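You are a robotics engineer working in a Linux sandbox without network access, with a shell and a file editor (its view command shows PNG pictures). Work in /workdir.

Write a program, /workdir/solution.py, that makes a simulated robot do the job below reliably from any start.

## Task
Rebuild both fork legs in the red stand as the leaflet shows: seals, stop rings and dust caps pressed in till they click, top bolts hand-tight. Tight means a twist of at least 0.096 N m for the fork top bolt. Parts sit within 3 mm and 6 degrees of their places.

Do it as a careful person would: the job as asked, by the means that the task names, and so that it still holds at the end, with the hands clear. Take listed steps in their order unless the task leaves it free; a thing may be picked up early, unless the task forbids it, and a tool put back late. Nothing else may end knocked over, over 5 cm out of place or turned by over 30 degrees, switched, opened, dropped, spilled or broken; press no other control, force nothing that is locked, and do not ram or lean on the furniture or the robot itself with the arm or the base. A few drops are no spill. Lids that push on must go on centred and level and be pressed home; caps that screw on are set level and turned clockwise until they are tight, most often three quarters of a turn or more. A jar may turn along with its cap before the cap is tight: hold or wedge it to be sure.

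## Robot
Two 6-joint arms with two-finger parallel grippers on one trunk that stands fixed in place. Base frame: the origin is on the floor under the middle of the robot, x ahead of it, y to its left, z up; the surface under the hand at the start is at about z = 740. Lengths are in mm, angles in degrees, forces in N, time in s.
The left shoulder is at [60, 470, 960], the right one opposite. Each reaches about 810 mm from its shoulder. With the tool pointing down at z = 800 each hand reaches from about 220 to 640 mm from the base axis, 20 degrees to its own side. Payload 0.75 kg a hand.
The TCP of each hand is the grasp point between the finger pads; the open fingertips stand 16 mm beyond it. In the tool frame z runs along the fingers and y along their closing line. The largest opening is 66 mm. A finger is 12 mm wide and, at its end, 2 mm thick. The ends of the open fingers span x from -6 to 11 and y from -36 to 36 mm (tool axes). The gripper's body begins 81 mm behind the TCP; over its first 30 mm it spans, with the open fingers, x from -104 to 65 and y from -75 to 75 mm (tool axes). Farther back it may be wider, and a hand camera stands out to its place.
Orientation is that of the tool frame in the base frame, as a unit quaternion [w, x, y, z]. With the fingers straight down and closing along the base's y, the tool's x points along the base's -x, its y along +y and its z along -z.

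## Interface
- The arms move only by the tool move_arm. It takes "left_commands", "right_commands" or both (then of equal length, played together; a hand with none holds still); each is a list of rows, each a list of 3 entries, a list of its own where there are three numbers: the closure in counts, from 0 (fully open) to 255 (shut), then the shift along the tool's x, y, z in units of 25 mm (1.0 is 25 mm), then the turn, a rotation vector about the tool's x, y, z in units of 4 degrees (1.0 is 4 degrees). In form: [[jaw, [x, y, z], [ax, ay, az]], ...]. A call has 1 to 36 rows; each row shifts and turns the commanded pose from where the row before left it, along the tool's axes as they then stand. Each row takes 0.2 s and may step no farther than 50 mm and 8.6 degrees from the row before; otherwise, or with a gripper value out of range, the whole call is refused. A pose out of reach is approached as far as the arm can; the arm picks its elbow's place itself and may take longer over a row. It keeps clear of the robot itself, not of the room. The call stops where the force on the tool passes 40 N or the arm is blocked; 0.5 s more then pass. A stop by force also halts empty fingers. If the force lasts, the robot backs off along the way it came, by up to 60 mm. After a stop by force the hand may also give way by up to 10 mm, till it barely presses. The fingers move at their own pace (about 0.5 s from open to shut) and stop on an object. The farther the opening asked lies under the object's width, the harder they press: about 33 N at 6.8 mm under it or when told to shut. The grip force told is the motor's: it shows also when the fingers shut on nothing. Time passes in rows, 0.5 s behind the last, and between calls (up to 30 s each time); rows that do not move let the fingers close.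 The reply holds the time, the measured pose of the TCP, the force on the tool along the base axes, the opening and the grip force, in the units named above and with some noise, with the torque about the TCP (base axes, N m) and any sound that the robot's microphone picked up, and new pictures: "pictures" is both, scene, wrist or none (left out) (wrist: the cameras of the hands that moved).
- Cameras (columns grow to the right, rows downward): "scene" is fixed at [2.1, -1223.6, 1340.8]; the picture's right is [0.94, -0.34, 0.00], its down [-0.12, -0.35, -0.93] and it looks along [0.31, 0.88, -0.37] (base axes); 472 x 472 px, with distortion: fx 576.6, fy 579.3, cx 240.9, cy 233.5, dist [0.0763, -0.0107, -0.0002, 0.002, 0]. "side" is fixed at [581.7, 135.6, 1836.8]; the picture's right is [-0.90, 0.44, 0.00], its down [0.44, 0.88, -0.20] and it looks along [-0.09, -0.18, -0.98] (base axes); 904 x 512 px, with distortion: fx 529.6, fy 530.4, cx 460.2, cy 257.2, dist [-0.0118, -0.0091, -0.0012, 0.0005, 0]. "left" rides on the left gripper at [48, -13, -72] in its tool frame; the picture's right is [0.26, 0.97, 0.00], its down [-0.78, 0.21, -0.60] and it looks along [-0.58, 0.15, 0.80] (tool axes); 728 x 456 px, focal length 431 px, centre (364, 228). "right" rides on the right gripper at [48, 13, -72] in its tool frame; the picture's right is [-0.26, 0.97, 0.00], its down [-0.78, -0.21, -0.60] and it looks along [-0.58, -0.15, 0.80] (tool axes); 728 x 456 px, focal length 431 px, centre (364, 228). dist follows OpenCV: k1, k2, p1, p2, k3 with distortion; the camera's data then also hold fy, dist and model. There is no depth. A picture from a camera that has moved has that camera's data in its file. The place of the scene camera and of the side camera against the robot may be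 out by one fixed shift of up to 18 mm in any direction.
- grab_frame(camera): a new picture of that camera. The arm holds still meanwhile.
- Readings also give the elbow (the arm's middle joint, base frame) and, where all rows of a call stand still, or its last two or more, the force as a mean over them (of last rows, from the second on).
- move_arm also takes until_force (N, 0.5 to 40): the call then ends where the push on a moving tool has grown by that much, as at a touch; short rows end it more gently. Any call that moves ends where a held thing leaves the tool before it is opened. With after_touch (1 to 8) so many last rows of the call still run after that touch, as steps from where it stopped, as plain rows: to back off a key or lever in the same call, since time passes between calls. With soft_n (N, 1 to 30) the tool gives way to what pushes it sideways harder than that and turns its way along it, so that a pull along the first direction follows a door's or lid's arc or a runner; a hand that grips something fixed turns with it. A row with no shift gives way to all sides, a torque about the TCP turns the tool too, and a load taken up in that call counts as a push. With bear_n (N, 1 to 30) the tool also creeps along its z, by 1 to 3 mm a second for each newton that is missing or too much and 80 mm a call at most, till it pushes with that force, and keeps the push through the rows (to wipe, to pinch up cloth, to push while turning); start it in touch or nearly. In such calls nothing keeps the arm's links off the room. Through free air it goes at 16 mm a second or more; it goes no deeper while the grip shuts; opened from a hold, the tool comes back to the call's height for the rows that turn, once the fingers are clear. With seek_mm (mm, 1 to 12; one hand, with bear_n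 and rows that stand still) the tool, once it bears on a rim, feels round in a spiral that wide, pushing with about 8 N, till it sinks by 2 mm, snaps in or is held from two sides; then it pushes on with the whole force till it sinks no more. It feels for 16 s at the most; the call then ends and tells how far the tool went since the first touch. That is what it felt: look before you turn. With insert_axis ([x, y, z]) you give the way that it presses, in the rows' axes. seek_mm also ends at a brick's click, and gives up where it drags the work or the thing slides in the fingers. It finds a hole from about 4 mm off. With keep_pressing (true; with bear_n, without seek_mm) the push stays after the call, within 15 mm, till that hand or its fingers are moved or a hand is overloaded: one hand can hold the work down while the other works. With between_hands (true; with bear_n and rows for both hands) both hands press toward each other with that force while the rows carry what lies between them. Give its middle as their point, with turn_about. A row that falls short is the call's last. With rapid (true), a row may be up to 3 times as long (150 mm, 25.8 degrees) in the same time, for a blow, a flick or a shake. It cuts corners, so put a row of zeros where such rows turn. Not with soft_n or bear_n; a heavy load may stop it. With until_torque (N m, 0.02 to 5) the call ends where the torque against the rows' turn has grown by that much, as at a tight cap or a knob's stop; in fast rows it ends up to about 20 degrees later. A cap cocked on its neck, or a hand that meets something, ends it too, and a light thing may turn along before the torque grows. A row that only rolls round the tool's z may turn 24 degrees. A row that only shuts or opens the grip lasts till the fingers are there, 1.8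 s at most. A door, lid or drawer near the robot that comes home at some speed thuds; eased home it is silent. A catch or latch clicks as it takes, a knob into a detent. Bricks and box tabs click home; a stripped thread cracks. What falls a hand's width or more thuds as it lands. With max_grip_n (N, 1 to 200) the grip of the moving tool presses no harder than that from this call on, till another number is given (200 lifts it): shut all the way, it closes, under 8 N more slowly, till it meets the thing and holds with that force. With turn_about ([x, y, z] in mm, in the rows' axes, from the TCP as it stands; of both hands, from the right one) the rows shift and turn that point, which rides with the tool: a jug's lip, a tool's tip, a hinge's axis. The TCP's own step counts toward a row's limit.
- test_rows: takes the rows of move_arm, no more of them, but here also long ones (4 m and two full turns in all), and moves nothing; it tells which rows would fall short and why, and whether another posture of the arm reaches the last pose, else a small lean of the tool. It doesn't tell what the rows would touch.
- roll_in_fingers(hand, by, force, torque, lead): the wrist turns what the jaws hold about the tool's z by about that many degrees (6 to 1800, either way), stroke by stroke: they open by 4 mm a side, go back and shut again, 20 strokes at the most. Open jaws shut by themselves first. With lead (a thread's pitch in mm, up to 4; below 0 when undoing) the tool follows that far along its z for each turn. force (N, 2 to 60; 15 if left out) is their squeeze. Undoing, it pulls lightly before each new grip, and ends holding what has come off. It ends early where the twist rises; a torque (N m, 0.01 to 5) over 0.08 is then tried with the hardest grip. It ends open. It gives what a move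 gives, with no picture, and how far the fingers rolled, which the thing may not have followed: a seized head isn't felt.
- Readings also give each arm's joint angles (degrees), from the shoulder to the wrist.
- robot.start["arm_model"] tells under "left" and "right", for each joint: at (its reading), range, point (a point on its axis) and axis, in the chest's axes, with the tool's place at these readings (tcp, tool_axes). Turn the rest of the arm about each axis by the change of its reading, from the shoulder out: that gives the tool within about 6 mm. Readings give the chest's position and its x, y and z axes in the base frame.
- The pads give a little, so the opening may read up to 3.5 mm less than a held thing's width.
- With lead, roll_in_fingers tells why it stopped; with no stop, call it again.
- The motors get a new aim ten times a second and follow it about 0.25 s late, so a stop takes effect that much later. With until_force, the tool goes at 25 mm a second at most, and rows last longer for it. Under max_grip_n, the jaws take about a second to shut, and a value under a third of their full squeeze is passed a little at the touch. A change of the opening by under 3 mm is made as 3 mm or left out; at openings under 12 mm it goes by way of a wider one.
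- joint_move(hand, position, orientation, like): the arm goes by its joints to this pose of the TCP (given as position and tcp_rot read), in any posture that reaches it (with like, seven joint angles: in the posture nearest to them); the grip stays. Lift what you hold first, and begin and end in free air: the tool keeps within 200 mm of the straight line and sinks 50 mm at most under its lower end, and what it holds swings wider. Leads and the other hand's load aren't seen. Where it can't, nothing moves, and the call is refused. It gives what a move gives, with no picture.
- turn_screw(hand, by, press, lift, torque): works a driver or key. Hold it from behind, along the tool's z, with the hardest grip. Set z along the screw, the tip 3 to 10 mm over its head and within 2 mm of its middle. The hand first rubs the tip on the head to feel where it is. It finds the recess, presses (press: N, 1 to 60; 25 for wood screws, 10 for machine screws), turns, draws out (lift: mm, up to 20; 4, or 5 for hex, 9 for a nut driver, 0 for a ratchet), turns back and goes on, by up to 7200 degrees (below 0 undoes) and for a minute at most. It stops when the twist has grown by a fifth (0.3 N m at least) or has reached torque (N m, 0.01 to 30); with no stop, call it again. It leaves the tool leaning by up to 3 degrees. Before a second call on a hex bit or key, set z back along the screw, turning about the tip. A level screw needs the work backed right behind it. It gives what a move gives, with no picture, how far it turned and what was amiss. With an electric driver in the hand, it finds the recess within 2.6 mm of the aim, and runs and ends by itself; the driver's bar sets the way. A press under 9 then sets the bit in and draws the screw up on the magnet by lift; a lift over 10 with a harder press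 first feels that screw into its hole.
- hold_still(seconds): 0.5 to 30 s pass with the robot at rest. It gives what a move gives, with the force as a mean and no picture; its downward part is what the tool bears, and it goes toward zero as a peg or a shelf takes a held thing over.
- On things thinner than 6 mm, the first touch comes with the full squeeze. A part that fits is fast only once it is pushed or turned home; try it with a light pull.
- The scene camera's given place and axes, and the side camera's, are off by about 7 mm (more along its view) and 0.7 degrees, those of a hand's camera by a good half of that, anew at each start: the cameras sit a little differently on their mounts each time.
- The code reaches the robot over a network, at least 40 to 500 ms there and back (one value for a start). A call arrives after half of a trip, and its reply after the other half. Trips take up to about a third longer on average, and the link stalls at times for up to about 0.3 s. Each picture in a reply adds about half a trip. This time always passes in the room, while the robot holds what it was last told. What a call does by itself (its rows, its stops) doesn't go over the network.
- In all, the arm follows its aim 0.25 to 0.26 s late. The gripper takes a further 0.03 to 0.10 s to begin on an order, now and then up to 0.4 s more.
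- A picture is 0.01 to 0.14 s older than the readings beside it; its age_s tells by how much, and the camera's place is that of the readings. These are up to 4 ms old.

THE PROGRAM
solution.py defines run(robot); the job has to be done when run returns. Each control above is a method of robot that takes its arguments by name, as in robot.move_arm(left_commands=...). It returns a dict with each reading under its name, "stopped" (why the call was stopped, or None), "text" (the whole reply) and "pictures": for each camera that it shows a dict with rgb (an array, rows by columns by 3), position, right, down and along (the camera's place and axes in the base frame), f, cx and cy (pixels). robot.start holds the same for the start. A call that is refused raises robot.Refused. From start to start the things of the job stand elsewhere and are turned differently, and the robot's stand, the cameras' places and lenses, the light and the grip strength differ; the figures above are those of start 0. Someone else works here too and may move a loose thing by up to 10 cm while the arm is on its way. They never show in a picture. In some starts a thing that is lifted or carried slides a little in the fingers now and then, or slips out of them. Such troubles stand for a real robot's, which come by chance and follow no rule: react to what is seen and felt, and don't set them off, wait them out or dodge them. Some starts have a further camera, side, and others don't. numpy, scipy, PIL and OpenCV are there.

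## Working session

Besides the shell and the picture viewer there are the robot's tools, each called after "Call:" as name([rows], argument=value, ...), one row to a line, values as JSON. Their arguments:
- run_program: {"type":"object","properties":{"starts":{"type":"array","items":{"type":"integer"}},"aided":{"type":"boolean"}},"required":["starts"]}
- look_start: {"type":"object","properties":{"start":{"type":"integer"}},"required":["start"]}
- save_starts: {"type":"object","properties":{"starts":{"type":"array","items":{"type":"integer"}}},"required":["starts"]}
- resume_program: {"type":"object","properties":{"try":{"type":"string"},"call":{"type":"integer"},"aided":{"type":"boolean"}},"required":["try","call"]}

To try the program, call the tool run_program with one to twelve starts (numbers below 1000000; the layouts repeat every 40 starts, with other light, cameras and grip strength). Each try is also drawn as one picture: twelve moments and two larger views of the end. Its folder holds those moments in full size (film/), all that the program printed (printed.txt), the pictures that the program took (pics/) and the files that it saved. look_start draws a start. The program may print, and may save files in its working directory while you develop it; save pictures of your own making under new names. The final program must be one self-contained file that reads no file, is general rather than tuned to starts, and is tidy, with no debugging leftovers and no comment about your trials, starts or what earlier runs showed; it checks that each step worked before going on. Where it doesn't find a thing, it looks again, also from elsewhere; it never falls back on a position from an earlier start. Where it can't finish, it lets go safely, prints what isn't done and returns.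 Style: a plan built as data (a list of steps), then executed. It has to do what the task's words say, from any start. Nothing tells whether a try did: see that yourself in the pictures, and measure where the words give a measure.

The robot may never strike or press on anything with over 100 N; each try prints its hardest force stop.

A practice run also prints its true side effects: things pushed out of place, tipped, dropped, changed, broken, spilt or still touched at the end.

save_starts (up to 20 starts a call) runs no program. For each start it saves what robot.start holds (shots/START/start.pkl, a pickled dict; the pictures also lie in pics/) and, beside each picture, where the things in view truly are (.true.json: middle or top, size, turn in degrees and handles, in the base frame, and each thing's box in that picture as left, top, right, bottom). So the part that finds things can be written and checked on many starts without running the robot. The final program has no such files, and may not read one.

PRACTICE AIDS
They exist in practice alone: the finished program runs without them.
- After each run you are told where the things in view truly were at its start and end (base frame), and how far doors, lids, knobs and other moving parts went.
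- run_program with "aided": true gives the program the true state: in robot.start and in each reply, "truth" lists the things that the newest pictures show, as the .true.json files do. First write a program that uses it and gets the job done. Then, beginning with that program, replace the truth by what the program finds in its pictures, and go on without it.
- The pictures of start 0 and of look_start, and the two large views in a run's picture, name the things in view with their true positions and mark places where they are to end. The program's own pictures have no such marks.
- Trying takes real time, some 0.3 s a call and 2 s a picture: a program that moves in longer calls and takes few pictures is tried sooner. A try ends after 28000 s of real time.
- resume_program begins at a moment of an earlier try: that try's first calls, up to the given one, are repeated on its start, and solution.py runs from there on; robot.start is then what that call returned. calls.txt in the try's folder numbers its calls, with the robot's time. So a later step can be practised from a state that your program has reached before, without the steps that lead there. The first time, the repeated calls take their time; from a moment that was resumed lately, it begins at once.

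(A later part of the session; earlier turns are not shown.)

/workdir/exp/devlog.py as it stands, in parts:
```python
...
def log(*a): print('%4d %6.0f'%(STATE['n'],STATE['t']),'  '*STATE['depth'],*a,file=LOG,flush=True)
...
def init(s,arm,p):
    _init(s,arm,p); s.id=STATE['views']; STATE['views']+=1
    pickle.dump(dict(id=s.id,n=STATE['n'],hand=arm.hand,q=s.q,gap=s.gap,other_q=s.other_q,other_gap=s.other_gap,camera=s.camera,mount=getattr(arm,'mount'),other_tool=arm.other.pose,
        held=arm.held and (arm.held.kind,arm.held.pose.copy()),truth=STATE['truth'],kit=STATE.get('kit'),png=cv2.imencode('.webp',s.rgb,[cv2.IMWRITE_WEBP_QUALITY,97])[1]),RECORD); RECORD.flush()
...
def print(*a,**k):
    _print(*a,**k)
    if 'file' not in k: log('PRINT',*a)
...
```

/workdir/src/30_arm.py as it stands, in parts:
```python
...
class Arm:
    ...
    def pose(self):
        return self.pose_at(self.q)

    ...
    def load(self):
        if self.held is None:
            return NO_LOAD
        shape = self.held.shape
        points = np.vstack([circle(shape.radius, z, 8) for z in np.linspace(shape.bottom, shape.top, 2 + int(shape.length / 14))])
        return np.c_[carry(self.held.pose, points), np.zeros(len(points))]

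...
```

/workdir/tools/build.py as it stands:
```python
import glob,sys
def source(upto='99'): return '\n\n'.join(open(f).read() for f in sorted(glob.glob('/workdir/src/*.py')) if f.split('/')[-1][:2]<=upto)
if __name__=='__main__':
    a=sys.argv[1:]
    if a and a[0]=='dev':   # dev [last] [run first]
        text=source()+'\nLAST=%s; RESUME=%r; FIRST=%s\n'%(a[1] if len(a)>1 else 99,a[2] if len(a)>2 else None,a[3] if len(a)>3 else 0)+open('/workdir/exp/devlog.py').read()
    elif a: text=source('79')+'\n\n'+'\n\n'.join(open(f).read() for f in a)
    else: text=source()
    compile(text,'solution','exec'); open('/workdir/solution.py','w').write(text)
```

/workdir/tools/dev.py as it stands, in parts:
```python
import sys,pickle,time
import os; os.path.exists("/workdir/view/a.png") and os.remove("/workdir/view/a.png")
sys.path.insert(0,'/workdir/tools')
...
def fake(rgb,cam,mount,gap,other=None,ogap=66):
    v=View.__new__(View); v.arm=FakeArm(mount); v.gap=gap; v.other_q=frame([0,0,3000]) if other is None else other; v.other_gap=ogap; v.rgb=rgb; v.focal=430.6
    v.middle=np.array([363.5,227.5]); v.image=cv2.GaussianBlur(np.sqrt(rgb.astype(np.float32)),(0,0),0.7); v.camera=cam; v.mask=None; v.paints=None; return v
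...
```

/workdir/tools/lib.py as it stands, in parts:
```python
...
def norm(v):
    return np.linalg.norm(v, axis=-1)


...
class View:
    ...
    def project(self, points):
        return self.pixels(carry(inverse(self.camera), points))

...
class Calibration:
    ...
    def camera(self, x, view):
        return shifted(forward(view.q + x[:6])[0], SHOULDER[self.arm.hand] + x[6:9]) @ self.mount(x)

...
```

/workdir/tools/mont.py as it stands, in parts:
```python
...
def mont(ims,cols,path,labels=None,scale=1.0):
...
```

```bash
cd /workdir; cat > tools/lg.sh <<'E'
#!/bin/bash
# lg.sh run from to [fit]  : log lines between call numbers
f=/workdir/runs/$1/log.txt
awk -v a=$2 -v b=$3 '$1>=a && $1<=b' $f | grep -v -E '!! stops so far: [0-9]+, the hardest at [0-9]+ N$' | { if [ -z "$4" ]; then grep -v '  fit '; else cat; fi; } | sed -e 's/, /,/g' -e 's/  */ /g' -e 's/stops so far[^|]*//' -e 's/; the commanded pose.*//' -e 's/\.0\b//g' | cut -c1-${W:-200}
E
chmod +x tools/lg.sh; tools/lg.sh 041_start0 86 215
```

```text
 86 324 refit (v40) washer -> (washer@[464.6,59.6,939.4]^[-0.1,-2.2,57.3] 0.68) TRUE [465,60,940] tilt 0 yaw 142
 86 324 shows_in_place (v40 v41) left -> True 
 86 324 refit (v40 v41) washer -> (washer@[465.4,61,961.3]^[1.2,2.7,57.2] 0.31) TRUE [465,60,940] tilt 0 yaw 142
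 86 324 < inspect -> True 
 86 324 CHECKPOINT 1 call 86 real 291 cpu 45
 86 324 STEP 1 left seal
 86 324 > take left seal@[499,313.2,755.1]^[-0.3,-0.5,57.3]
 87 331 travel right -> None | q [-1,-26,95,1,75,-1] gap 66 F [-4,-1,-7] miss [-0.8,-0.6,0,1,-0.1,-0.7]
 87 331 plan_pick left seal@[499,313.2,755.1]^[-0.3,-0.5,57.3] -> cost 0 gap 53 tilt 46 roll 180 
 88 335 travel left -> None | q [4,35,97,-51,65,-52] gap 52.9 F [9,2,0] miss [-0.1,0.3,-0.2,-0.4,0.1,0.3]
 89 336 refit (v42) seal -> (seal@[498.9,313,753.9]^[0,0,57.3] 0.87) TRUE [499,313,754] tilt 0 yaw -107
 90 340 glide left -> None miss [0.2,-1.1,0.1] | q [1,40,97,-55,61,-50] gap 52.9 F [8,0,0]
 91 341 refit (v43) seal -> (seal@[499.1,313,754.1]^[0.2,0.6,57.3] 0.89) TRUE [499,313,754] tilt 0 yaw -107
 92 344 glide left -> None miss [-1.1,-0.3,-0.4] | q [-1,44,97,-59,59,-47] gap 52.9 F [4,0,-2]
 96 352 settle left -> True 4 calls,miss [0.2,-0,0.2]
 97 359 set_gap left 33 -> None gap 33.1 force 1.5
 98 362 glide left -> None miss [-1.3,0,-3.6] | q [-1,38,98,-56,60,-52] gap 32.9 F [-4,0,-3] held [498.3,312.8,795.5]^[-0,0.5,57.3]
 99 363 find_in_hand left -> True held [498.8,319.7,783.5]^[-0.3,-26.8,50.6] tip [498.8,322,779.1] TRUE [499,313,754] tilt 0 yaw -108 bases ['[-0,0,-0]','[0,-0,-0]']
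 99 363 < take -> True 
 99 363 > lead_in left
 99 363 > bring_over left
 100 369 travel left -> None | q [-27,26,90,-86,59,-67] gap 32.9 F [3,-2,-1] held [466.7,60.4,993.9]^[-0.3,-0.3,57.3] miss [0,-0.1,-0.2,0.5,-0.4,-0.4]
 101 375 travel right -> None | q [54,27,73,-6,39,9] gap 66 F [1,-1,0] miss [0.2,0.7,-0.3,-0,0.5,0.3]
 101 375 < bring_over -> (left right) 
 101 375 > gauge (left right)
 102 376 PRINT left leg,oil seal pressed till it clicks: the seal is no longer in the left hand
 102 376 > recover 
 102 376 > search seal [466.5,60.1,993.1]
 103 383 travel right -> None | q [-1,-26,96,1,74,-1] gap 66 F [-1,-1,-3] miss [-0.9,-1,0.7,1,-0.5,-0.9]
 105 394 travel left -> None | q [-39,20,91,7,51,119] gap 65.8 F [3,-2,2] miss [-0,-0.3,-0,0.2,0.2,0.1]
 106 396 spot seal 1 []
 107 399 travel left -> None | q [-32,22,88,4,51,128] gap 65.8 F [-2,2,-2] miss [0,-0,0.3,-0.1,-0.2,-0.1]
 108 400 spot seal 2 []
 109 407 travel left -> None | q [1,-26,95,-1,75,1] gap 65.8 F [-5,2,-8] miss [1,-0.9,0.3,-1,-0.1,0.6]
 110 411 travel right -> None | q [20,42,72,58,68,32] gap 66 F [-6,-3,-1] miss [0.1,0.9,-0.3,-0.3,0.1,0.2]
 111 412 spot seal 1 []
 112 421 travel right -> None | q [68,24,89,-29,69,-44] gap 66 F [0,-5,-3] miss [0.2,0.4,-0,-0.1,0.1,0.2]
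 113 422 spot seal 2 []
 114 429 travel right -> None | q [-1,-26,95,1,75,-1] gap 66 F [1,0,1] miss [-0.9,-0.6,-0.2,1.1,0,-0.8]
 115 435 travel left -> None | q [-10,49,42,-32,75,-156] gap 65.8 F [1,0,0] miss [-0.2,1.2,-1.4,0.1,0.6,-0.2]
 116 436 spot seal 1 ['(seal@[497.2,313.2,752.4]^[1.1,-0.2,57.3] 0.85)']
 116 436 > take left seal@[497.2,313.2,752.4]^[1.1,-0.2,57.3]
 116 436 plan_pick left seal@[497.2,313.2,752.4]^[1.1,-0.2,57.3] -> cost 2.1 gap 53 tilt 46 roll 180 
 117 442 travel left -> None | q [-1,20,127,-86,35,-51] gap 52.8 F [8,1,-2] miss [-0.2,-0.2,-0.1,0.4,-0.1,-0.6]
 118 443 refit (v52) seal -> (seal@[499,312,753.4]^[0.3,0.3,57.3] 0.88) TRUE [499,313,754] tilt 0 yaw -108
 119 446 glide left -> None miss [-1.5,0.6,0.5] | q [-4,28,123,-97,34,-40] gap 52.8 F [1,1,-2]
 120 447 refit (v53) seal -> (seal@[498.9,312.4,754]^[-0.2,0.7,57.3] 0.88) TRUE [499,313,754] tilt 0 yaw -108
 121 451 glide left -> None miss [-1.4,-1.2,-0.2] | q [-6,34,120,-105,34,-34] gap 52.8 F [-1,1,0]
 125 458 settle left -> True 4 calls,miss [-0.6,-0.5,-0.5]
 126 460 set_gap left 33 -> None gap 33 force 0.9
 127 464 glide left -> None miss [0.4,0,-2.7] | q [-6,28,120,-94,33,-46] gap 33.1 F [4,-2,-4] held [498.2,312,796.4]^[0.2,0.7,57.3]
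 128 465 find_in_hand left -> True held [498.3,310.3,793.2]^[-1.5,1.5,57.3] tip [498.5,310.2,788.2] TRUE [498,312,797] tilt 0 yaw -108 bases ['[-0,0,-0]','[0,-0,-0]']
 128 465 < take -> True 
 128 465 > lead_in left
 128 465 > bring_over left
 130 479 travel left -> None | q [-51,17,88,26,36,145] gap 33 F [-1,2,-1] held [465.5,61.6,993]^[-0.2,-0.2,57.3] miss [0.1,-0.1,0.2,0.3,-0.1,0]
 132 491 travel right -> None | q [62,34,102,-145,54,-70] gap 66 F [-1,-2,-2] miss [0.3,0.5,-0,0.1,-0.5,-0.1]
 132 491 < bring_over -> (left right) 
 132 491 > gauge (left right)
 133 492 find_in_hand left -> True held [469.1,59.6,993.4]^[-0.6,1.3,57.3] tip [469.2,59.5,988.4] TRUE [469,60,994] tilt 1 yaw -82 bases ['[-0.8,0.3,1.5]','[2,0.3,-0.5]']
 133 492 < gauge -> True held [469.2,59.7,993.4]^[-0.7,1.4,57.3] tip [469.3,59.6,988.4] TRUE [469,60,994] tilt 1 yaw -82 bases ['[-0.8,0.4,1.8]','[2,0.3,-0.5]']
 134 496 glide left -> None miss [-0.3,-0.6,-0.9] | q [-51,19,89,28,35,143] gap 33.1 F [1,0,-2] held [464.7,59.5,973.1]^[0,-0.2,57.3]
 134 496 > gauge (left right)
 135 497 find_in_hand left -> True held [464.8,60.3,971.8]^[-0.4,0.4,57.3] tip [464.8,60.3,966.8] TRUE [465,59,973] tilt 0 yaw -82 bases ['[-0.7,1.1,0.5]','[2.1,0.3,-0.6]']
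 135 497 < gauge -> True held [464.8,60.3,971.8]^[-0.4,0.4,57.3] tip [464.8,60.3,966.8] TRUE [465,59,973] tilt 0 yaw -82 bases ['[-0.7,1.2,0.5]','[2.1,0.2,-0.6]']
 135 497 > centre (left right) 2.00
 136 501 settle left -> True 1 calls,miss [-0.3,-0.1,-0]
 136 501 > gauge (left right)
 137 502 find_in_hand left -> True held [464.9,58.9,967.6]^[-0.7,-0.3,57.3] tip [465,59,962.6] TRUE [465,59,969] tilt 1 yaw -82 bases ['[-0.9,0.5,1.1]','[1.8,0.3,-0.5]']
 137 502 < gauge -> True held [465,58.9,967.6]^[-0.8,-0.2,57.3] tip [465,58.9,962.6] TRUE [465,59,969] tilt 1 yaw -82 bases ['[-1,0.5,1.3]','[1.9,0.3,-0.6]']
 140 509 settle left -> True 3 calls,miss [0,0.1,0.3]
 140 509 > gauge (left right)
 141 510 find_in_hand left -> True held [465.3,60.1,967.8]^[-1,-0.6,57.3] tip [465.4,60.2,962.8] TRUE [465,60,970] tilt 1 yaw -82 bases ['[-0.6,0.7,1]','[1.9,0.3,-0.6]']
 141 510 < gauge -> True held [465.4,60.1,967.7]^[-1,-0.5,57.3] tip [465.4,60.2,962.7] TRUE [465,60,970] tilt 1 yaw -82 bases ['[-0.6,0.7,1]','[1.9,0.2,-0.6]']
 142 514 glide left -> None miss [-0.6,0.2,0.7] | q [-51,19,89,26,35,144] gap 33.1 F [-3,3,-2] held [464.4,60.1,962.7]^[0,0.1,57.3]
 142 514 lower left 4 -> True 
 142 514 < lead_in -> (left right) 
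 143 516 set_gap left 48 -> None gap 48.1 force 0.1
 144 519 glide left -> None miss [0.3,-0.6,-2.6] | q [-53,12,100,30,34,138] gap 48.1 F [0,0,-2]
 144 519 > inspect left seal@[464.4,60.1,962.7]^[0,0.1,57.3]
 145 522 travel left -> None | q [-49,13,96,20,29,156] gap 66 F [1,-1,0] miss [0,0.1,-0.3,-0,0.1,-0.1]
 146 523 refit (v63) seal -> (seal@[463.7,61,947.8]^[2.2,-0.1,57.3] 0.50) TRUE [465,60,952] tilt 20 yaw -84
 146 523 shows_in_place (v63 v64) left -> True 
 146 523 refit (v63 v64) seal -> (seal@[464.3,60.8,956.5]^[1.3,1,57.3] 0.60) TRUE [465,60,952] tilt 20 yaw -84
 146 523 < inspect -> True 
 146 523 > take left driver@[335,0,779]^[0,0,57.3]
 148 535 travel right -> None | q [-1,-26,96,1,75,-1] gap 66 F [1,0,1] miss [-0.8,-0.8,0.6,1,-0.4,-0.6]
 148 535 plan_pick left driver@[335,0,779]^[0,0,57.3] -> cost 1.8 gap 51 tilt 46 roll 180 
 150 548 travel left -> None | q [-45,26,111,-78,31,-66] gap 51 F [-1,0,0] miss [-0.1,-0.2,0.4,-0.3,-0.5,0.4]
 151 549 refit (v65) driver -> (driver@[335.1,-0.3,780.5]^[-0.2,-0.8,57.3] 0.92) 
 152 552 glide left -> None miss [2.2,0.1,-0.3] | q [-48,34,105,-82,29,-64] gap 51 F [3,-2,0]
 153 554 refit (v66) driver -> (driver@[335.1,-0.5,780.7]^[-0.2,-0.8,57.3] 0.83) 
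 154 557 glide left -> None miss [1.4,-0.4,-0.2] | q [-50,40,101,-86,28,-60] gap 51 F [0,1,-1]
 157 563 settle left -> True 3 calls,miss [0.5,-0.3,-0.2]
 158 565 set_gap left 0.00 -> None gap 34.6 force 32.8
 159 568 glide left -> None miss [-0.4,0.6,-5] | q [-50,34,101,-74,29,-73] gap 34.6 F [8,-7,-6] held [335.5,0.2,820.5]^[-0.5,-1.3,57.3]
 160 570 find_in_hand left -> True held [335.5,0.7,820.7]^[-0.8,-1.1,57.3] tip [335.9,1.2,790.7] bases ['[-0,0,-0]','[0,-0,-0]']
 160 570 < take -> True 
 160 570 > lead_in left
 160 570 > bring_over left
 161 574 travel left -> None | q [-34,25,75,-41,58,-110] gap 34.6 F [-10,5,-5] held [462.1,60,1019.1]^[0.1,-0.2,57.3] miss [-0.2,-0.4,0.3,0.2,0.2,-0.2]
 162 581 travel right -> None | q [45,30,69,28,46,-42] gap 66 F [2,1,0] miss [0.4,0.7,-0.1,-0.4,0.1,0.3]
 162 581 < bring_over -> (left right) 
 162 581 > gauge (left right)
 163 582 find_in_hand left -> True held [462.8,60.6,1019.3]^[0.6,-0.3,57.3] tip [462.5,60.8,989.3] bases ['[0.1,-0.3,-0.1]','[1.3,1.3,-0.5]']
 163 582 < gauge -> True held [462.6,60.5,1019]^[0.4,0,57.3] tip [462.4,60.5,989] bases ['[-0.2,-0.3,-0.2]','[1.5,1.6,-0.5]']
 164 586 glide left -> None miss [1.1,-0.7,-0.3] | q [-34,26,76,-43,55,-107] gap 34.6 F [1,0,-1] held [466.1,59.3,998.7]^[-0.2,-0.1,57.3]
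 164 586 > gauge (left right)
 165 587 find_in_hand left -> True held [465.8,58.9,998.6]^[0.4,1.4,57.3] tip [465.6,58.1,968.6] bases ['[-0.2,-0.4,-0.5]','[1.3,1.4,-0.8]']
 165 587 < gauge -> True held [465.8,58.9,998.6]^[0.3,1.2,57.3] tip [465.6,58.3,968.6] bases ['[-0.3,-0.4,-0.3]','[1.3,1.4,-0.8]']
 165 587 > centre (left right) 2.00
 170 598 settle left -> True 5 calls,miss [0.1,-0.1,0.4]
 170 598 > gauge (left right)
 171 599 find_in_hand left -> True held [464.9,59.8,993.3]^[0.5,0.7,57.3] tip [464.7,59.4,963.3] bases ['[-0.3,-0.4,-0.3]','[1.3,1.3,-0.7]']
 171 599 < gauge -> True held [464.9,59.8,993.1]^[0.4,1.1,57.3] tip [464.7,59.2,963.1] bases ['[-0.4,-0.2,-0.5]','[1.4,1.4,-0.8]']
 173 605 settle left -> True 2 calls,miss [0.3,-0.2,-0]
 173 605 > gauge (left right)
 174 606 find_in_hand left -> True held [465.1,60.2,993.1]^[-0,1,57.3] tip [465.1,59.7,963.1] bases ['[-0.4,-0.3,-0.4]','[1.1,1.5,-0.9]']
 174 606 < gauge -> True held [465.1,60.2,993]^[-0.1,0.9,57.3] tip [465.1,59.8,963] bases ['[-0.4,-0.3,-0.5]','[1.2,1.6,-0.9]']
 175 610 glide left -> None miss [0.3,-0.8,6] | q [-34,26,77,-42,55,-106] gap 34.6 F [-3,2,1] held [465.3,59.2,992]^[-0.3,0.6,57.3]
 175 610 lower left 5 -> False 
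 176 612 glide left -> None miss [0.1,1,-2.2] | q [-34,26,76,-40,56,-108] gap 34.6 F [-3,3,-2] held [465.1,61,993.8]^[0.1,-0.3,57.3]
 176 612 > gauge (left right)
 177 613 find_in_hand left -> True held [465.9,61.5,994.5]^[-0.5,-3.8,57.2] tip [466.2,63.5,964.6] bases ['[-0.4,-0.3,-0.5]','[1.1,1.4,-0.9]']
 177 613 < gauge -> True held [465.9,61.5,994.6]^[-0.3,-3.6,57.2] tip [466.1,63.4,964.6] bases ['[-0.3,-0.2,-0.3]','[1.2,1.5,-0.9]']
 177 613 > centre (left right) 2.00
 187 634 settle left -> False 10 calls,miss [1.3,-0.2,1.8]
 187 634 > gauge (left right)
 188 635 find_in_hand left -> True held [466.9,58.9,994.3]^[0.3,-2.6,57.2] tip [466.8,60.2,964.4] bases ['[-0,-0.1,-0.8]','[1.1,1.4,-0.7]']
 188 635 < gauge -> True held [466.9,58.8,994.2]^[0.3,-2.5,57.2] tip [466.7,60.2,964.2] bases ['[-0.1,-0.2,-1]','[1.2,1.6,-0.8]']
 198 656 settle left -> False 10 calls,miss [-1.4,0.4,-0.7]
 198 656 > gauge (left right)
 199 658 find_in_hand left -> True held [463.9,58.8,992.1]^[1.3,-1.3,57.3] tip [463.3,59.5,962.1] bases ['[0,-0.2,-1.2]','[1.2,1.5,-0.7]']
 199 658 < gauge -> True held [463.9,58.8,992.2]^[1,-1.4,57.3] tip [463.4,59.5,962.2] bases ['[-0.1,-0.3,-1.1]','[1.3,1.7,-0.8]']
 209 679 settle left -> False 10 calls,miss [-0.8,-0.2,0.4]
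 209 679 > gauge (left right)
 210 680 find_in_hand left -> True held [464.3,59.3,993.4]^[1,-1.5,57.3] tip [463.8,60.1,963.4] bases ['[-0.2,-0.1,-1.3]','[1.3,1.5,-0.7]']
 210 680 < gauge -> True held [464.3,59.3,993.4]^[0.7,-1.5,57.3] tip [463.9,60,963.4] bases ['[-0.4,-0.1,-1.1]','[1.4,1.6,-0.8]']
```

```bash
cd /workdir; W=170 tools/lg.sh 041_start0 263 368 | grep -v -E 'find_in_hand|> gauge' | cut -c1-170 | head -90
```

```text
 263 792 < gauge -> True held [464,59.9,991.1]^[0.7,-1.9,57.3] tip [463.7,60.9,961.1] bases ['[-0.3,-0.2,-2.3]','[1.2,1.3,-0.8]']
 263 792 PRINT left leg,oil seal pressed till it clicks: the driver does not go into its mouth
 263 792 > recover 
 264 796 glide left -> None miss [-0.4,0.4,-6] | q [-33,25,76,-46,57,-105] gap 34.5 F [9,-5,0] held [463.7,60.3,1010.1]^[1.2,-2.3,57.2]
 264 796 > lead_in left
 264 796 > bring_over left
 265 801 travel right -> None | q [-1,-26,95,1,75,-1] gap 66 F [-1,-2,-3] miss [-1,-0.7,0.4,1,-0.2,-1.1]
 266 804 travel left -> None | q [-32,26,75,-49,60,-100] gap 34.5 F [-9,4,-3] held [464.5,60.5,1017.6]^[0.1,-0.1,57.3] miss [0,-0,0,0,0.2,0]
 267 809 travel right -> None | q [45,30,69,28,46,-42] gap 66 F [5,3,1] miss [0.2,0.6,-0,-0.4,0.2,0.3]
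 267 809 < bring_over -> (left right) 
 268 810 < gauge -> True held [464.7,60.7,1018.9]^[0.2,0.3,57.3] tip [464.6,60.6,988.9] bases ['[-0.3,-0.3,-2.2]','[1.3,1.1,-0.7]']
 269 814 glide left -> None miss [-0.6,-0.2,0.6] | q [-32,27,77,-50,58,-98] gap 34.5 F [-5,2,-2] held [464.4,59.8,999.6]^[0,0.1,57.3]
 270 815 < gauge -> True held [464.4,59.7,999.5]^[0,-0.3,57.3] tip [464.4,59.9,969.5] bases ['[-0.4,-0.2,-2.1]','[1.3,1,-0.9]']
 270 815 > centre (left right) 2.00
 275 826 settle left -> True 5 calls,miss [0.3,0.2,-0.2]
 276 828 < gauge -> True held [465.6,60,992.8]^[-0.2,-1.5,57.3] tip [465.7,60.8,962.8] bases ['[-0.5,-0.2,-2]','[1.3,1.1,-0.8]']
 278 832 settle left -> True 2 calls,miss [-0.2,0,-0.5]
 279 834 < gauge -> True held [465.1,59.2,992.8]^[0.6,-0.7,57.3] tip [464.8,59.6,962.8] bases ['[-0.1,-0.3,-1.7]','[1.1,0.7,-0.6]']
 280 838 glide left -> None miss [0.8,-1,3.1] | q [-32,28,78,-53,56,-95] gap 34.5 F [5,-3,1] held [465.9,59,989.1]^[0.1,0.6,57.3]
 280 838 lower left 5 -> False 
 281 840 glide left -> None miss [-0.2,0.6,-5.2] | q [-32,27,78,-51,57,-97] gap 34.5 F [-4,2,-4] held [464.8,60.6,990.8]^[0.4,-0.4,57.3]
 282 841 < gauge -> True held [465.1,60.8,991]^[0.1,-1.3,57.3] tip [465,61.4,961] bases ['[-0.2,-0.1,-2]','[1.2,1,-0.8]']
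 282 841 > centre (left right) 2.00
 292 862 settle left -> False 10 calls,miss [-0.1,0.1,-1]
 293 863 < gauge -> True held [464.9,59.4,992]^[0.5,-0.6,57.3] tip [464.6,59.7,962] bases ['[-0.1,-0.1,-1.8]','[1.1,0.8,-0.6]']
 298 874 settle left -> True 5 calls,miss [-0.3,0.4,-0.1]
 299 875 < gauge -> True held [464.4,60.2,993]^[0,-0.4,57.3] tip [464.4,60.4,963] bases ['[-0.4,-0.1,-1.7]','[1.1,0.8,-0.6]']
 300 879 glide left -> None miss [-1,0.2,2.8] | q [-32,27,80,-53,56,-94] gap 34.5 F [-2,2,-2] held [464.1,60.3,988.8]^[0.1,0.3,57.3]
 300 879 lower left 5 -> True 
 300 879 < lead_in -> (left right) 
 301 882 glide left -> None miss [-0.6,0,6.1] | q [-32,27,80,-54,56,-94] gap 34.5 F [0,2,0] held [464.4,60,988.1]^[0.1,0.5,57.3]
 301 882 > press left [-18.9,-0.1,20.2]
 308 891 !! | stopped in row 2 (left hand): the force on the tool passed its limit at 40 N (the readings are from after the stop)
 309 895 glide left -> None miss [-1.3,-0.3,2.1] | q [-32,25,77,-49,58,-98] gap 34.6 F [1,-2,-2] held [462.6,61.8,1018.9]^[-1.7,-0.8,57.3]
 310 900 travel right -> None | q [-1,-26,96,1,75,-1] gap 66 F [0,-1,2] miss [-1,-1,0.6,1,-0.4,-0.8]
 310 900 > set_down left [335.3,-0.3,780.5]^[-0.4,-0.9,57.3]
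 311 904 travel left -> None | q [-49,34,104,-89,31,-58] gap 34.6 F [1,-2,-1] held [337.5,-1.8,831.3]^[-1.3,-0.7,57.3] miss [-0.1,-0.6,-0.2,0.5,-0.5,-0.2]
 313 909 glide left -> None miss [1.1,0.9,1.9] | q [-49,40,103,-94,30,-51] gap 34.6 F [-1,3,-1] held [336.5,0.5,786.4]^[-0.5,-0.9,57.3]
 317 917 settle left -> True 4 calls,miss [-0.5,0.7,0.1]
 318 919 glide left -> None miss [1.2,-0.4,2.4] | q [-49,40,103,-96,30,-51] gap 34.6 F [-4,4,2] held [336.7,-0.8,782.2]^[-0.1,-0.8,57.3]
 319 921 set_gap left 46.40 -> None gap 46.6 force 0
 320 924 glide left -> None miss [0.4,-1.3,0.6] | q [-45,36,111,-99,33,-43] gap 46.6 F [3,-5,-3]
 321 925 refit (v117) driver -> (driver@[336.5,0.3,781.2]^[0,-0.5,57.3] 0.90) 
 321 925 PRINT left leg,oil seal pressed till it clicks: the seal does not click
 321 925 > recover 
 322 927 set_gap left 54.60 -> None gap 54.6 force 0
 323 930 glide left -> None miss [0.8,-0.7,0.4] | q [-45,29,111,-88,32,-55] gap 54.6 F [2,-1,-2]
 323 930 > take left driver@[336.5,0.3,781.2]^[0,-0.5,57.3]
 323 930 plan_pick left driver@[336.5,0.3,781.2]^[0,-0.5,57.3] -> cost 1.5 gap 51 tilt 46 roll 180 
 324 933 travel left -> None | q [-48,24,114,-85,25,-68] gap 51.6 F [-4,3,-1] miss [-0.1,0,-0.1,-0.3,-0.1,-0.1]
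 325 934 refit (v118) driver -> (driver@[336.4,-0.3,780.3]^[-0.1,-0.8,57.3] 0.95) 
 326 938 glide left -> None miss [-0.6,-0.9,1.2] | q [-50,32,108,-92,23,-61] gap 51.6 F [-6,4,1]
 327 939 refit (v119) driver -> (driver@[336.5,-0.1,780.8]^[-0.1,-0.7,57.3] 0.77) 
 328 942 glide left -> None miss [-1.2,0.4,-0.6] | q [-52,38,104,-97,22,-56] gap 51.6 F [-1,3,-1]
 329 944 settle left -> True 1 calls,miss [-0.4,0.2,0.2]
 330 946 set_gap left 0.00 -> None gap 34.6 force 33.1
 331 949 glide left -> None miss [-0.1,0.2,-1.9] | q [-52,32,104,-82,22,-73] gap 34.6 F [0,-3,-2] held [336.5,-0,824.2]^[0,-0.7,57.3]
 332 950 < take -> True 
 332 950 > lead_in left
 332 950 > bring_over left
 333 955 travel left -> None | q [-34,24,77,-41,55,-113] gap 34.6 F [-6,4,-4] held [464.2,60.4,1017.2]^[0.2,0.1,57.3] miss [0,-0.1,0.5,-0.3,-0.2,0.2]
 334 960 travel right -> None | q [45,30,68,27,47,-41] gap 66 F [0,0,-3] miss [0.2,1,-0.8,-0.5,0.5,0.6]
 334 960 < bring_over -> (left right) 
 335 962 < gauge -> True held [464.9,60,1017.8]^[0.3,-0.2,57.3] tip [464.7,60.1,987.8] bases ['[0,-0.5,-0.5]','[1.6,1.1,-0.9]']
 336 966 glide left -> None miss [0.7,-0.1,-1.4] | q [-34,25,79,-43,52,-110] gap 34.6 F [-4,1,-3] held [465.7,59.9,997.6]^[0.3,0,57.3]
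 337 967 < gauge -> True held [465.3,59.5,997.5]^[1,1.3,57.3] tip [464.7,58.8,967.5] bases ['[-0.1,-0.6,-0.5]','[1.4,1,-0.9]']
 337 967 > centre (left right) 2.00
 347 987 settle left -> False 10 calls,miss [0.5,0.2,0.2]
 348 988 < gauge -> True held [466,60.5,992.6]^[0.7,0.7,57.3] tip [465.6,60.1,962.6] bases ['[-0.2,-0.6,-1.1]','[1.4,1,-1]']
 349 992 glide left -> None miss [-0.5,0.2,-1.5] | q [-34,25,80,-43,52,-108] gap 34.6 F [-2,1,-2] held [464.5,60.2,984.5]^[0.2,0.1,57.3]
 349 992 lower left 5 -> True 
 349 992 < lead_in -> (left right) 
 350 994 glide left -> None miss [-0.4,-0.3,1.2] | q [-34,26,80,-43,51,-107] gap 34.6 F [3,-4,1] held [464.6,59.7,983.2]^[-0.1,0.3,57.3]
 350 994 > press left [-16.1,0.2,23.6]
 357 1004 !! heard: snap | 
 359 1009 glide left -> None miss [-0.3,0.1,-2.8] | q [-35,24,77,-40,55,-112] gap 34.8 F [-2,0,-2] held [462.9,60.9,1014.9]^[-0.4,-0.4,57.3]
 360 1014 travel right -> None | q [-1,-26,96,1,75,-1] gap 66 F [3,-2,7] miss [-0.8,-1,0.7,0.8,-0.3,-0.8]
 360 1014 > set_down left [336.9,-0.2,781.1]^[-0.2,-0.7,57.3]
 361 1019 travel left -> None | q [-52,32,104,-77,22,-77] gap 34.8 F [-2,2,0] held [336.1,-1.2,827.4]^[-0.4,-0.6,57.3] miss [-0.1,-0.1,-0.1,0.4,0.2,-0.1]
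 363 1024 glide left -> None miss [0.5,-0.6,0.9] | q [-52,38,103,-86,21,-68] gap 34.8 F [1,-2,-2] held [337.5,-0.8,786]^[-0.5,-0.7,57.3]
 364 1026 settle left -> True 1 calls,miss [0.6,-0.1,0.2]
 365 1028 glide left -> None miss [0.8,0,0.7] | q [-52,38,103,-88,21,-66] gap 34.8 F [4,-6,-4] held [337.8,-0.1,781.1]^[-0.5,-0.6,57.3]
 366 1030 set_gap left 46.40 -> None gap 46.8 force 0.1
 367 1032 glide left -> None miss [-0,-0.3,-0.7] | q [-49,33,112,-96,23,-54] gap 46.8 F [1,-2,-2]
 368 1034 refit (v128) driver -> (driver@[337.5,0.3,781.3]^[0.1,-0.4,57.3] 0.91) 
 368 1034 CHECKPOINT 2 call 368 real 1171 cpu 92
 368 1034 STEP 2 left ring
 368 1034 > take left ring@[327,270,763.6]^[0,-0,57.3]
 368 1034 plan_pick left ring@[327,270,763.6]^[0,-0,57.3] -> cost 0.3 gap 52 tilt 38 roll 180 
```

```bash
cd /workdir; cat > tools/rec.py <<'E'
from dev import *
def record(run,ids=None):
    V={}
    with open(f'/workdir/runs/{run}/record.pkl','rb') as f:
        while True:
            try: s=pickle.load(f)
            except Exception: break
            if ids is None or s['id'] in ids:
                v=fake(cv2.imdecode(s['png'],1),s['camera'],s['mount'],s['gap'],s['other_tool'],s['other_gap']); v.s=s; v.id=s['id']; V[s['id']]=v
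    return V
def crop(v,centre,size=40,px=300,gamma=.75):
    uv=v.project(np.array([centre],float))[0]; d=norm(v.camera[:3,3]-centre); r=size*430/d
    M=np.array([[px/2/r,0,px/2-uv[0]*px/2/r],[0,px/2/r,px/2-uv[1]*px/2/r]])
    im=cv2.warpAffine((255*(v.rgb/255.)**gamma).astype(np.uint8),M,(px,px),flags=cv2.INTER_CUBIC)
    cv2.putText(im,'v%d n%d'%(v.id,v.s['n']),(3,14),0,.45,(255,255,0),1); return im
if __name__=='__main__':
    run=sys.argv[1]; c=[float(x) for x in sys.argv[2].split(',')]; ids=[int(x) for x in sys.argv[3:]]
    V=record(run,ids); mont([crop(V[i],np.array(c[:3]),*c[3:4]) if c[0] else cv2.resize(V[i].rgb,None,fx=.6,fy=.6,interpolation=cv2.INTER_AREA) for i in ids],4 if c[0] else 3,'/workdir/view/a.png')
E
cat tools/mont.py; cd tools; OMP_NUM_THREADS=1 timeout 100 python3 rec.py 041_start0 465,60,961,38 59 60 61 62 63 64 73 74
```

```text
import cv2,numpy as np
def mont(ims,cols,path,labels=None,scale=1.0):
    ims=[cv2.resize(i,None,fx=scale,fy=scale,interpolation=cv2.INTER_AREA if scale<1 else cv2.INTER_CUBIC) if scale!=1 else i for i in ims]
    h=max(i.shape[0] for i in ims); w=max(i.shape[1] for i in ims)
    rows=(len(ims)+cols-1)//cols
    M=np.zeros((rows*h,cols*w,3),np.uint8)
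    for k,i in enumerate(ims):
        if i.ndim==2: i=np.dstack([i]*3)
        r,c=divmod(k,cols)
        M[r*h:r*h+i.shape[0],c*w:c*w+i.shape[1]]=i
        if labels: cv2.putText(M,str(labels[k]),(c*w+4,r*h+16),cv2.FONT_HERSHEY_SIMPLEX,0.5,(255,255,0),1,cv2.LINE_AA)
    cv2.imwrite(path,M[...,::-1])
```

View /workdir/view/a.png

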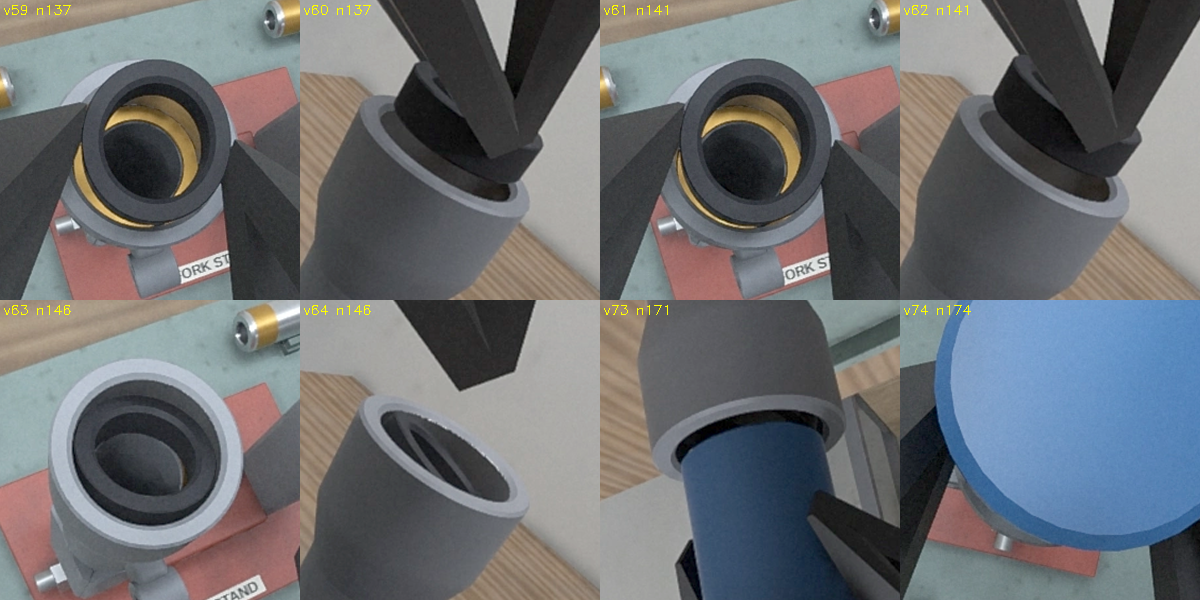

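```bash
cd /workdir/tools; cat > /tmp/t.py <<'E'
import sys,pickle
run,name=sys.argv[1:3]; a,b=map(int,sys.argv[3:5]); last=None
with open(f'/workdir/runs/{run}/record.pkl','rb') as f:
    while True:
        try: s=pickle.load(f)
        except Exception: break
        if a<=s['n']<=b:
            now=[(t['centre'],t['tilt']) for t in s['truth'] or [] if name in t['name']]
            if now!=last: print('v%d n%d'%(s['id'],s['n']),s['hand'],now)
            last=now
E
cp /tmp/t.py track.py; python3 track.py 041_start0 seal 140 400; python3 track.py 041_start0 cap 470 560; cd ..; grep -E 'STEP|PRINT|stopped|heard|CHECKPOINT|END' runs/041_start22/log.txt | sed -e 's/stops so far[^|]*//' -e 's/; the commanded pose.*//' | cut -c1-150
```

```text
v61 n141 left [([465.0, 60.0, 970.0], 1), ([277.0, -294.0, 750.0], 17)]
v63 n146 left [([465.0, 60.0, 952.0], 20), ([277.0, -294.0, 750.0], 17)]
v72 n171 left [([465.0, 60.0, 951.0], 19), ([277.0, -294.0, 750.0], 17)]
v74 n174 left [([465.0, 60.0, 951.0], 18), ([277.0, -294.0, 750.0], 17)]
v76 n177 left [([465.0, 60.0, 951.0], 17), ([277.0, -294.0, 750.0], 17)]
v84 n220 left [([465.0, 60.0, 951.0], 16), ([277.0, -294.0, 750.0], 17)]
v90 n231 left [([465.0, 60.0, 951.0], 15), ([277.0, -294.0, 750.0], 17)]
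v100 n263 left [([465.0, 60.0, 950.0], 14), ([277.0, -294.0, 750.0], 17)]
v110 n282 left [([465.0, 60.0, 950.0], 13), ([277.0, -294.0, 750.0], 17)]
v116 n312 left [([465.0, 60.0, 948.0], 0), ([277.0, -294.0, 750.0], 17)]
v127 n362 left [([464.0, 61.0, 947.0], 0), ([276.0, -294.0, 750.0], 17)]
v160 n474 left [([280.0, 209.0, 754.0], 22)]
v164 n486 left [([280.0, 212.0, 754.0], 21)]
v168 n498 left [([280.0, 211.0, 800.0], 21)]
v169 n501 left [([465.0, 61.0, 1100.0], 2)]
v171 n503 left [([464.0, 62.0, 1082.0], 1)]
v173 n514 left [([464.0, 61.0, 1076.0], 2)]
v175 n525 left [([464.0, 61.0, 1074.0], 1)]
v177 n529 left [([465.0, 60.0, 1075.0], 1)]
v179 n537 left [([464.0, 60.0, 1074.0], 1)]
v181 n542 left [([464.0, 59.0, 1074.0], 4)]
v183 n546 left [([463.0, 59.0, 1070.0], 15)]
  68    218  CHECKPOINT 0 call 68 real 200 cpu 40
  68    218  STEP 0 right washer
  90    298  CHECKPOINT 1 call 90 real 262 cpu 45
  90    298  STEP 1 right seal
 166    463    !! heard: snap | | stopped in row 2 (right hand): the force on the tool passed its limit at 40 N (the readings are from after the stop)
 178    496  CHECKPOINT 2 call 178 real 521 cpu 60
 178    496  STEP 2 right ring
 251    660    !! heard: snap | 
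 263    692  CHECKPOINT 3 call 263 real 830 cpu 75
 263    692  STEP 3 right tube
 273    714      !! | stopped in row 3 (right hand): the force on the tool passed its limit at 40 N (the readings are from after the stop)
 273    714  PRINT right leg, tube in, gold end down: the right arm was stopped: stopped in row 3 (right hand): the force on the tool passed its limit
 275    718      !! | stopped in row 3 (right hand): the force on the tool passed its limit at 40 N (the readings are from after the stop)
 275    718  PRINT right leg, tube in, gold end down: the right arm was stopped: stopped in row 3 (right hand): the force on the tool passed its limit
 277    722      !! | stopped in row 4 (right hand): the force on the tool passed its limit at 40 N (the readings are from after the stop)
 277    722  PRINT right leg, tube in, gold end down: the right arm was stopped: stopped in row 4 (right hand): the force on the tool passed its limit
 345    860  PRINT right leg, tube in, gold end down: the tube does not go into its mouth
 401    971  PRINT right leg, tube in, gold end down: the tube does not go into its mouth
 458   1084  PRINT right leg, tube in, gold end down: the tube does not go into its mouth
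 458   1084  CHECKPOINT 9 call 458 real 1406 cpu 107
 458   1084  END real 1406 cpu 107
```

```bash
cd /workdir; W=190 tools/lg.sh 041_start0 474 548 | grep -v -E 'find_in_hand|> gauge|travel' | sed -e "s/bases.*//" 
```

```text
 474 1318 shows_in_place (v160 v161) left -> True 
 474 1318 refit (v160 v161) tube -> (tube@[465,59.8,977.3]^[-0.1,0.1,57.3] 0.38) TRUE far
 474 1318 < inspect -> True 
 474 1318 CHECKPOINT 4 call 474 real 1531 cpu 108
 474 1318 STEP 4 left cap
 474 1318 > take left cap@[280.8,209.2,754.3]^[-20.7,-0.7,53.4]
 475 1324 plan_pick left cap@[280.8,209.2,754.3]^[-20.7,-0.7,53.4] -> cost 0 gap 61 tilt 50 roll 180 
 477 1332 refit (v162) cap -> (cap@[280.2,209.1,754.6]^[-20.3,-0.2,53.6] 0.81) TRUE [280,209,754] tilt 22 yaw 61
 478 1335 glide left -> None miss [1.6,-2.3,1.2] | q [-46,38,91,-5,82,-22] gap 61.5 F [0,1,-2]
 479 1336 refit (v163) cap -> (cap@[280.5,209,754.7]^[-20.4,-0.2,53.5] 0.79) TRUE [280,209,754] tilt 22 yaw 61
 480 1340 glide left -> None miss [1.1,-1.3,1.5] | q [-46,40,95,-5,77,-22] gap 61.5 F [-3,4,-2]
 483 1346 settle left -> True 3 calls,miss [0.2,-0.1,0.1]
 484 1348 !! | stopped in row 3 (left hand): the held thing left the tool
 484 1348 set_gap left 41.50 -> None gap 41.5 force 0.1
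 485 1351 glide left -> None miss [-2.2,2.6,-2.6] | q [-46,35,95,-5,82,-23] gap 41.2 F [5,-5,-2] held [278.3,211.7,797.3]^[-20,-0.8,53.7]
 486 1352 PRINT left leg,dust cap over the tube and pressed home: the cap is no longer in the left hand
 486 1352 > recover 
 486 1352 > search cap [278.3,211.7,797.2]
 488 1358 spot cap 1 ['(cap@[278.9,211,753]^[-19.8,0.6,53.8] 0.85)','(cap@[249,202.9,749]^[-0.1,3,57.2] 0.41)']
 488 1358 > take left cap@[278.9,211,753]^[-19.8,0.6,53.8]
 488 1358 plan_pick left cap@[278.9,211,753]^[-19.8,0.6,53.8] -> cost 0 gap 61 tilt 50 roll 180 
 490 1365 refit (v166) cap -> (cap@[279.5,211.4,754.4]^[-19.6,-0.2,53.9] 0.80) TRUE [280,212,754] tilt 21 yaw 65
 491 1368 glide left -> None miss [-1.6,0.6,-0.3] | q [-45,38,92,-6,83,-22] gap 61 F [-6,6,-1]
 492 1369 refit (v167) cap -> (cap@[279.6,211.1,754.6]^[-19.6,-0.1,53.8] 0.80) TRUE [280,212,754] tilt 21 yaw 65
 493 1373 glide left -> None miss [0.1,-0.1,-0.6] | q [-46,41,95,-6,77,-21] gap 61 F [0,2,-1]
 495 1377 settle left -> True 2 calls,miss [0,-0,0.2]
 496 1378 set_gap left 41.50 -> None gap 42 force 3.6
 497 1382 glide left -> None miss [0.3,-0.6,0.4] | q [-46,35,95,-6,83,-22] gap 42 F [3,-4,-2] held [279.9,210.7,800.2]^[-19.7,0.1,53.8]
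 498 1383 < take -> True 
 498 1383 > lead_in left
 498 1383 > bring_over left
 500 1397 < bring_over -> (left right) 
 501 1398 < gauge -> True held [465.1,60,1099.4]^[0.5,-0.9,57.3] tip [465,60.2,1090.9] TRUE [465,61,1100] tilt 2 yaw -169 
 502 1402 glide left -> None miss [-0.3,0.2,-1] | q [-35,17,75,-38,53,-124] gap 42 F [-8,5,-6] held [464.6,60.2,1081.4]^[0.2,-0.3,57.3]
 503 1404 < gauge -> True held [465,60.2,1082.9]^[-0.1,0.3,57.3] tip [465,60.1,1074.4] TRUE [464,62,1082] tilt 1 yaw -169 
 503 1404 > centre (left right) 0.60
 513 1425 settle left -> False 10 calls,miss [-0.7,-0,1]
 514 1426 < gauge -> True held [464.6,60.7,1075.9]^[1.2,-0.5,57.3] tip [464.4,60.8,1067.4] TRUE [464,61,1076] tilt 2 yaw -169 
 524 1447 settle left -> False 10 calls,miss [0.1,0.5,-1.8]
 525 1448 < gauge -> True held [465,60.9,1074.1]^[1.2,-1.9,57.3] tip [464.9,61.2,1065.6] TRUE [464,61,1074] tilt 1 yaw -170 
 528 1455 settle left -> True 3 calls,miss [-0.1,-0.3,0.4]
 529 1456 < gauge -> True held [465.4,59.2,1076.4]^[0.9,-0.6,57.3] tip [465.3,59.3,1067.9] TRUE [465,60,1075] tilt 1 yaw -169 
 536 1472 settle left -> True 7 calls,miss [0.1,-0.1,-0.6]
 537 1473 < gauge -> True held [465.2,60.8,1074.6]^[1.4,-0.5,57.3] tip [465,60.9,1066.1] TRUE [464,60,1074] tilt 1 yaw -170 
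 541 1482 settle left -> True 4 calls,miss [-0,-0.3,-0.2]
 542 1483 < gauge -> True held [465,60.4,1074.9]^[1.4,-2.1,57.2] tip [464.8,60.8,1066.4] TRUE [464,59,1074] tilt 4 yaw -170 
 542 1483 < lead_in -> (left right) 
 543 1486 set_gap left 56 -> None gap 55.9 force 0
 544 1489 glide left -> None miss [-0.2,-0.6,0.6] | q [-35,18,67,-36,60,-128] gap 55.9 F [-11,7,-8]
 544 1489 > inspect left cap@[465,60.4,1074.9]^[1.4,-2.1,57.2]
 546 1495 refit (v183) cap -> (cap@[466.7,61.4,963.8]^[-0.4,2.2,57.3] 0.39) TRUE far
 546 1495 shows_in_place (v183 v184) left -> True 
 546 1495 refit (v183 v184) cap -> (cap@[463.8,57.6,1074.5]^[-2,6.2,56.9] 0.58) TRUE [463,59,1070] tilt 15 yaw -172
 546 1495 < inspect -> True 
```

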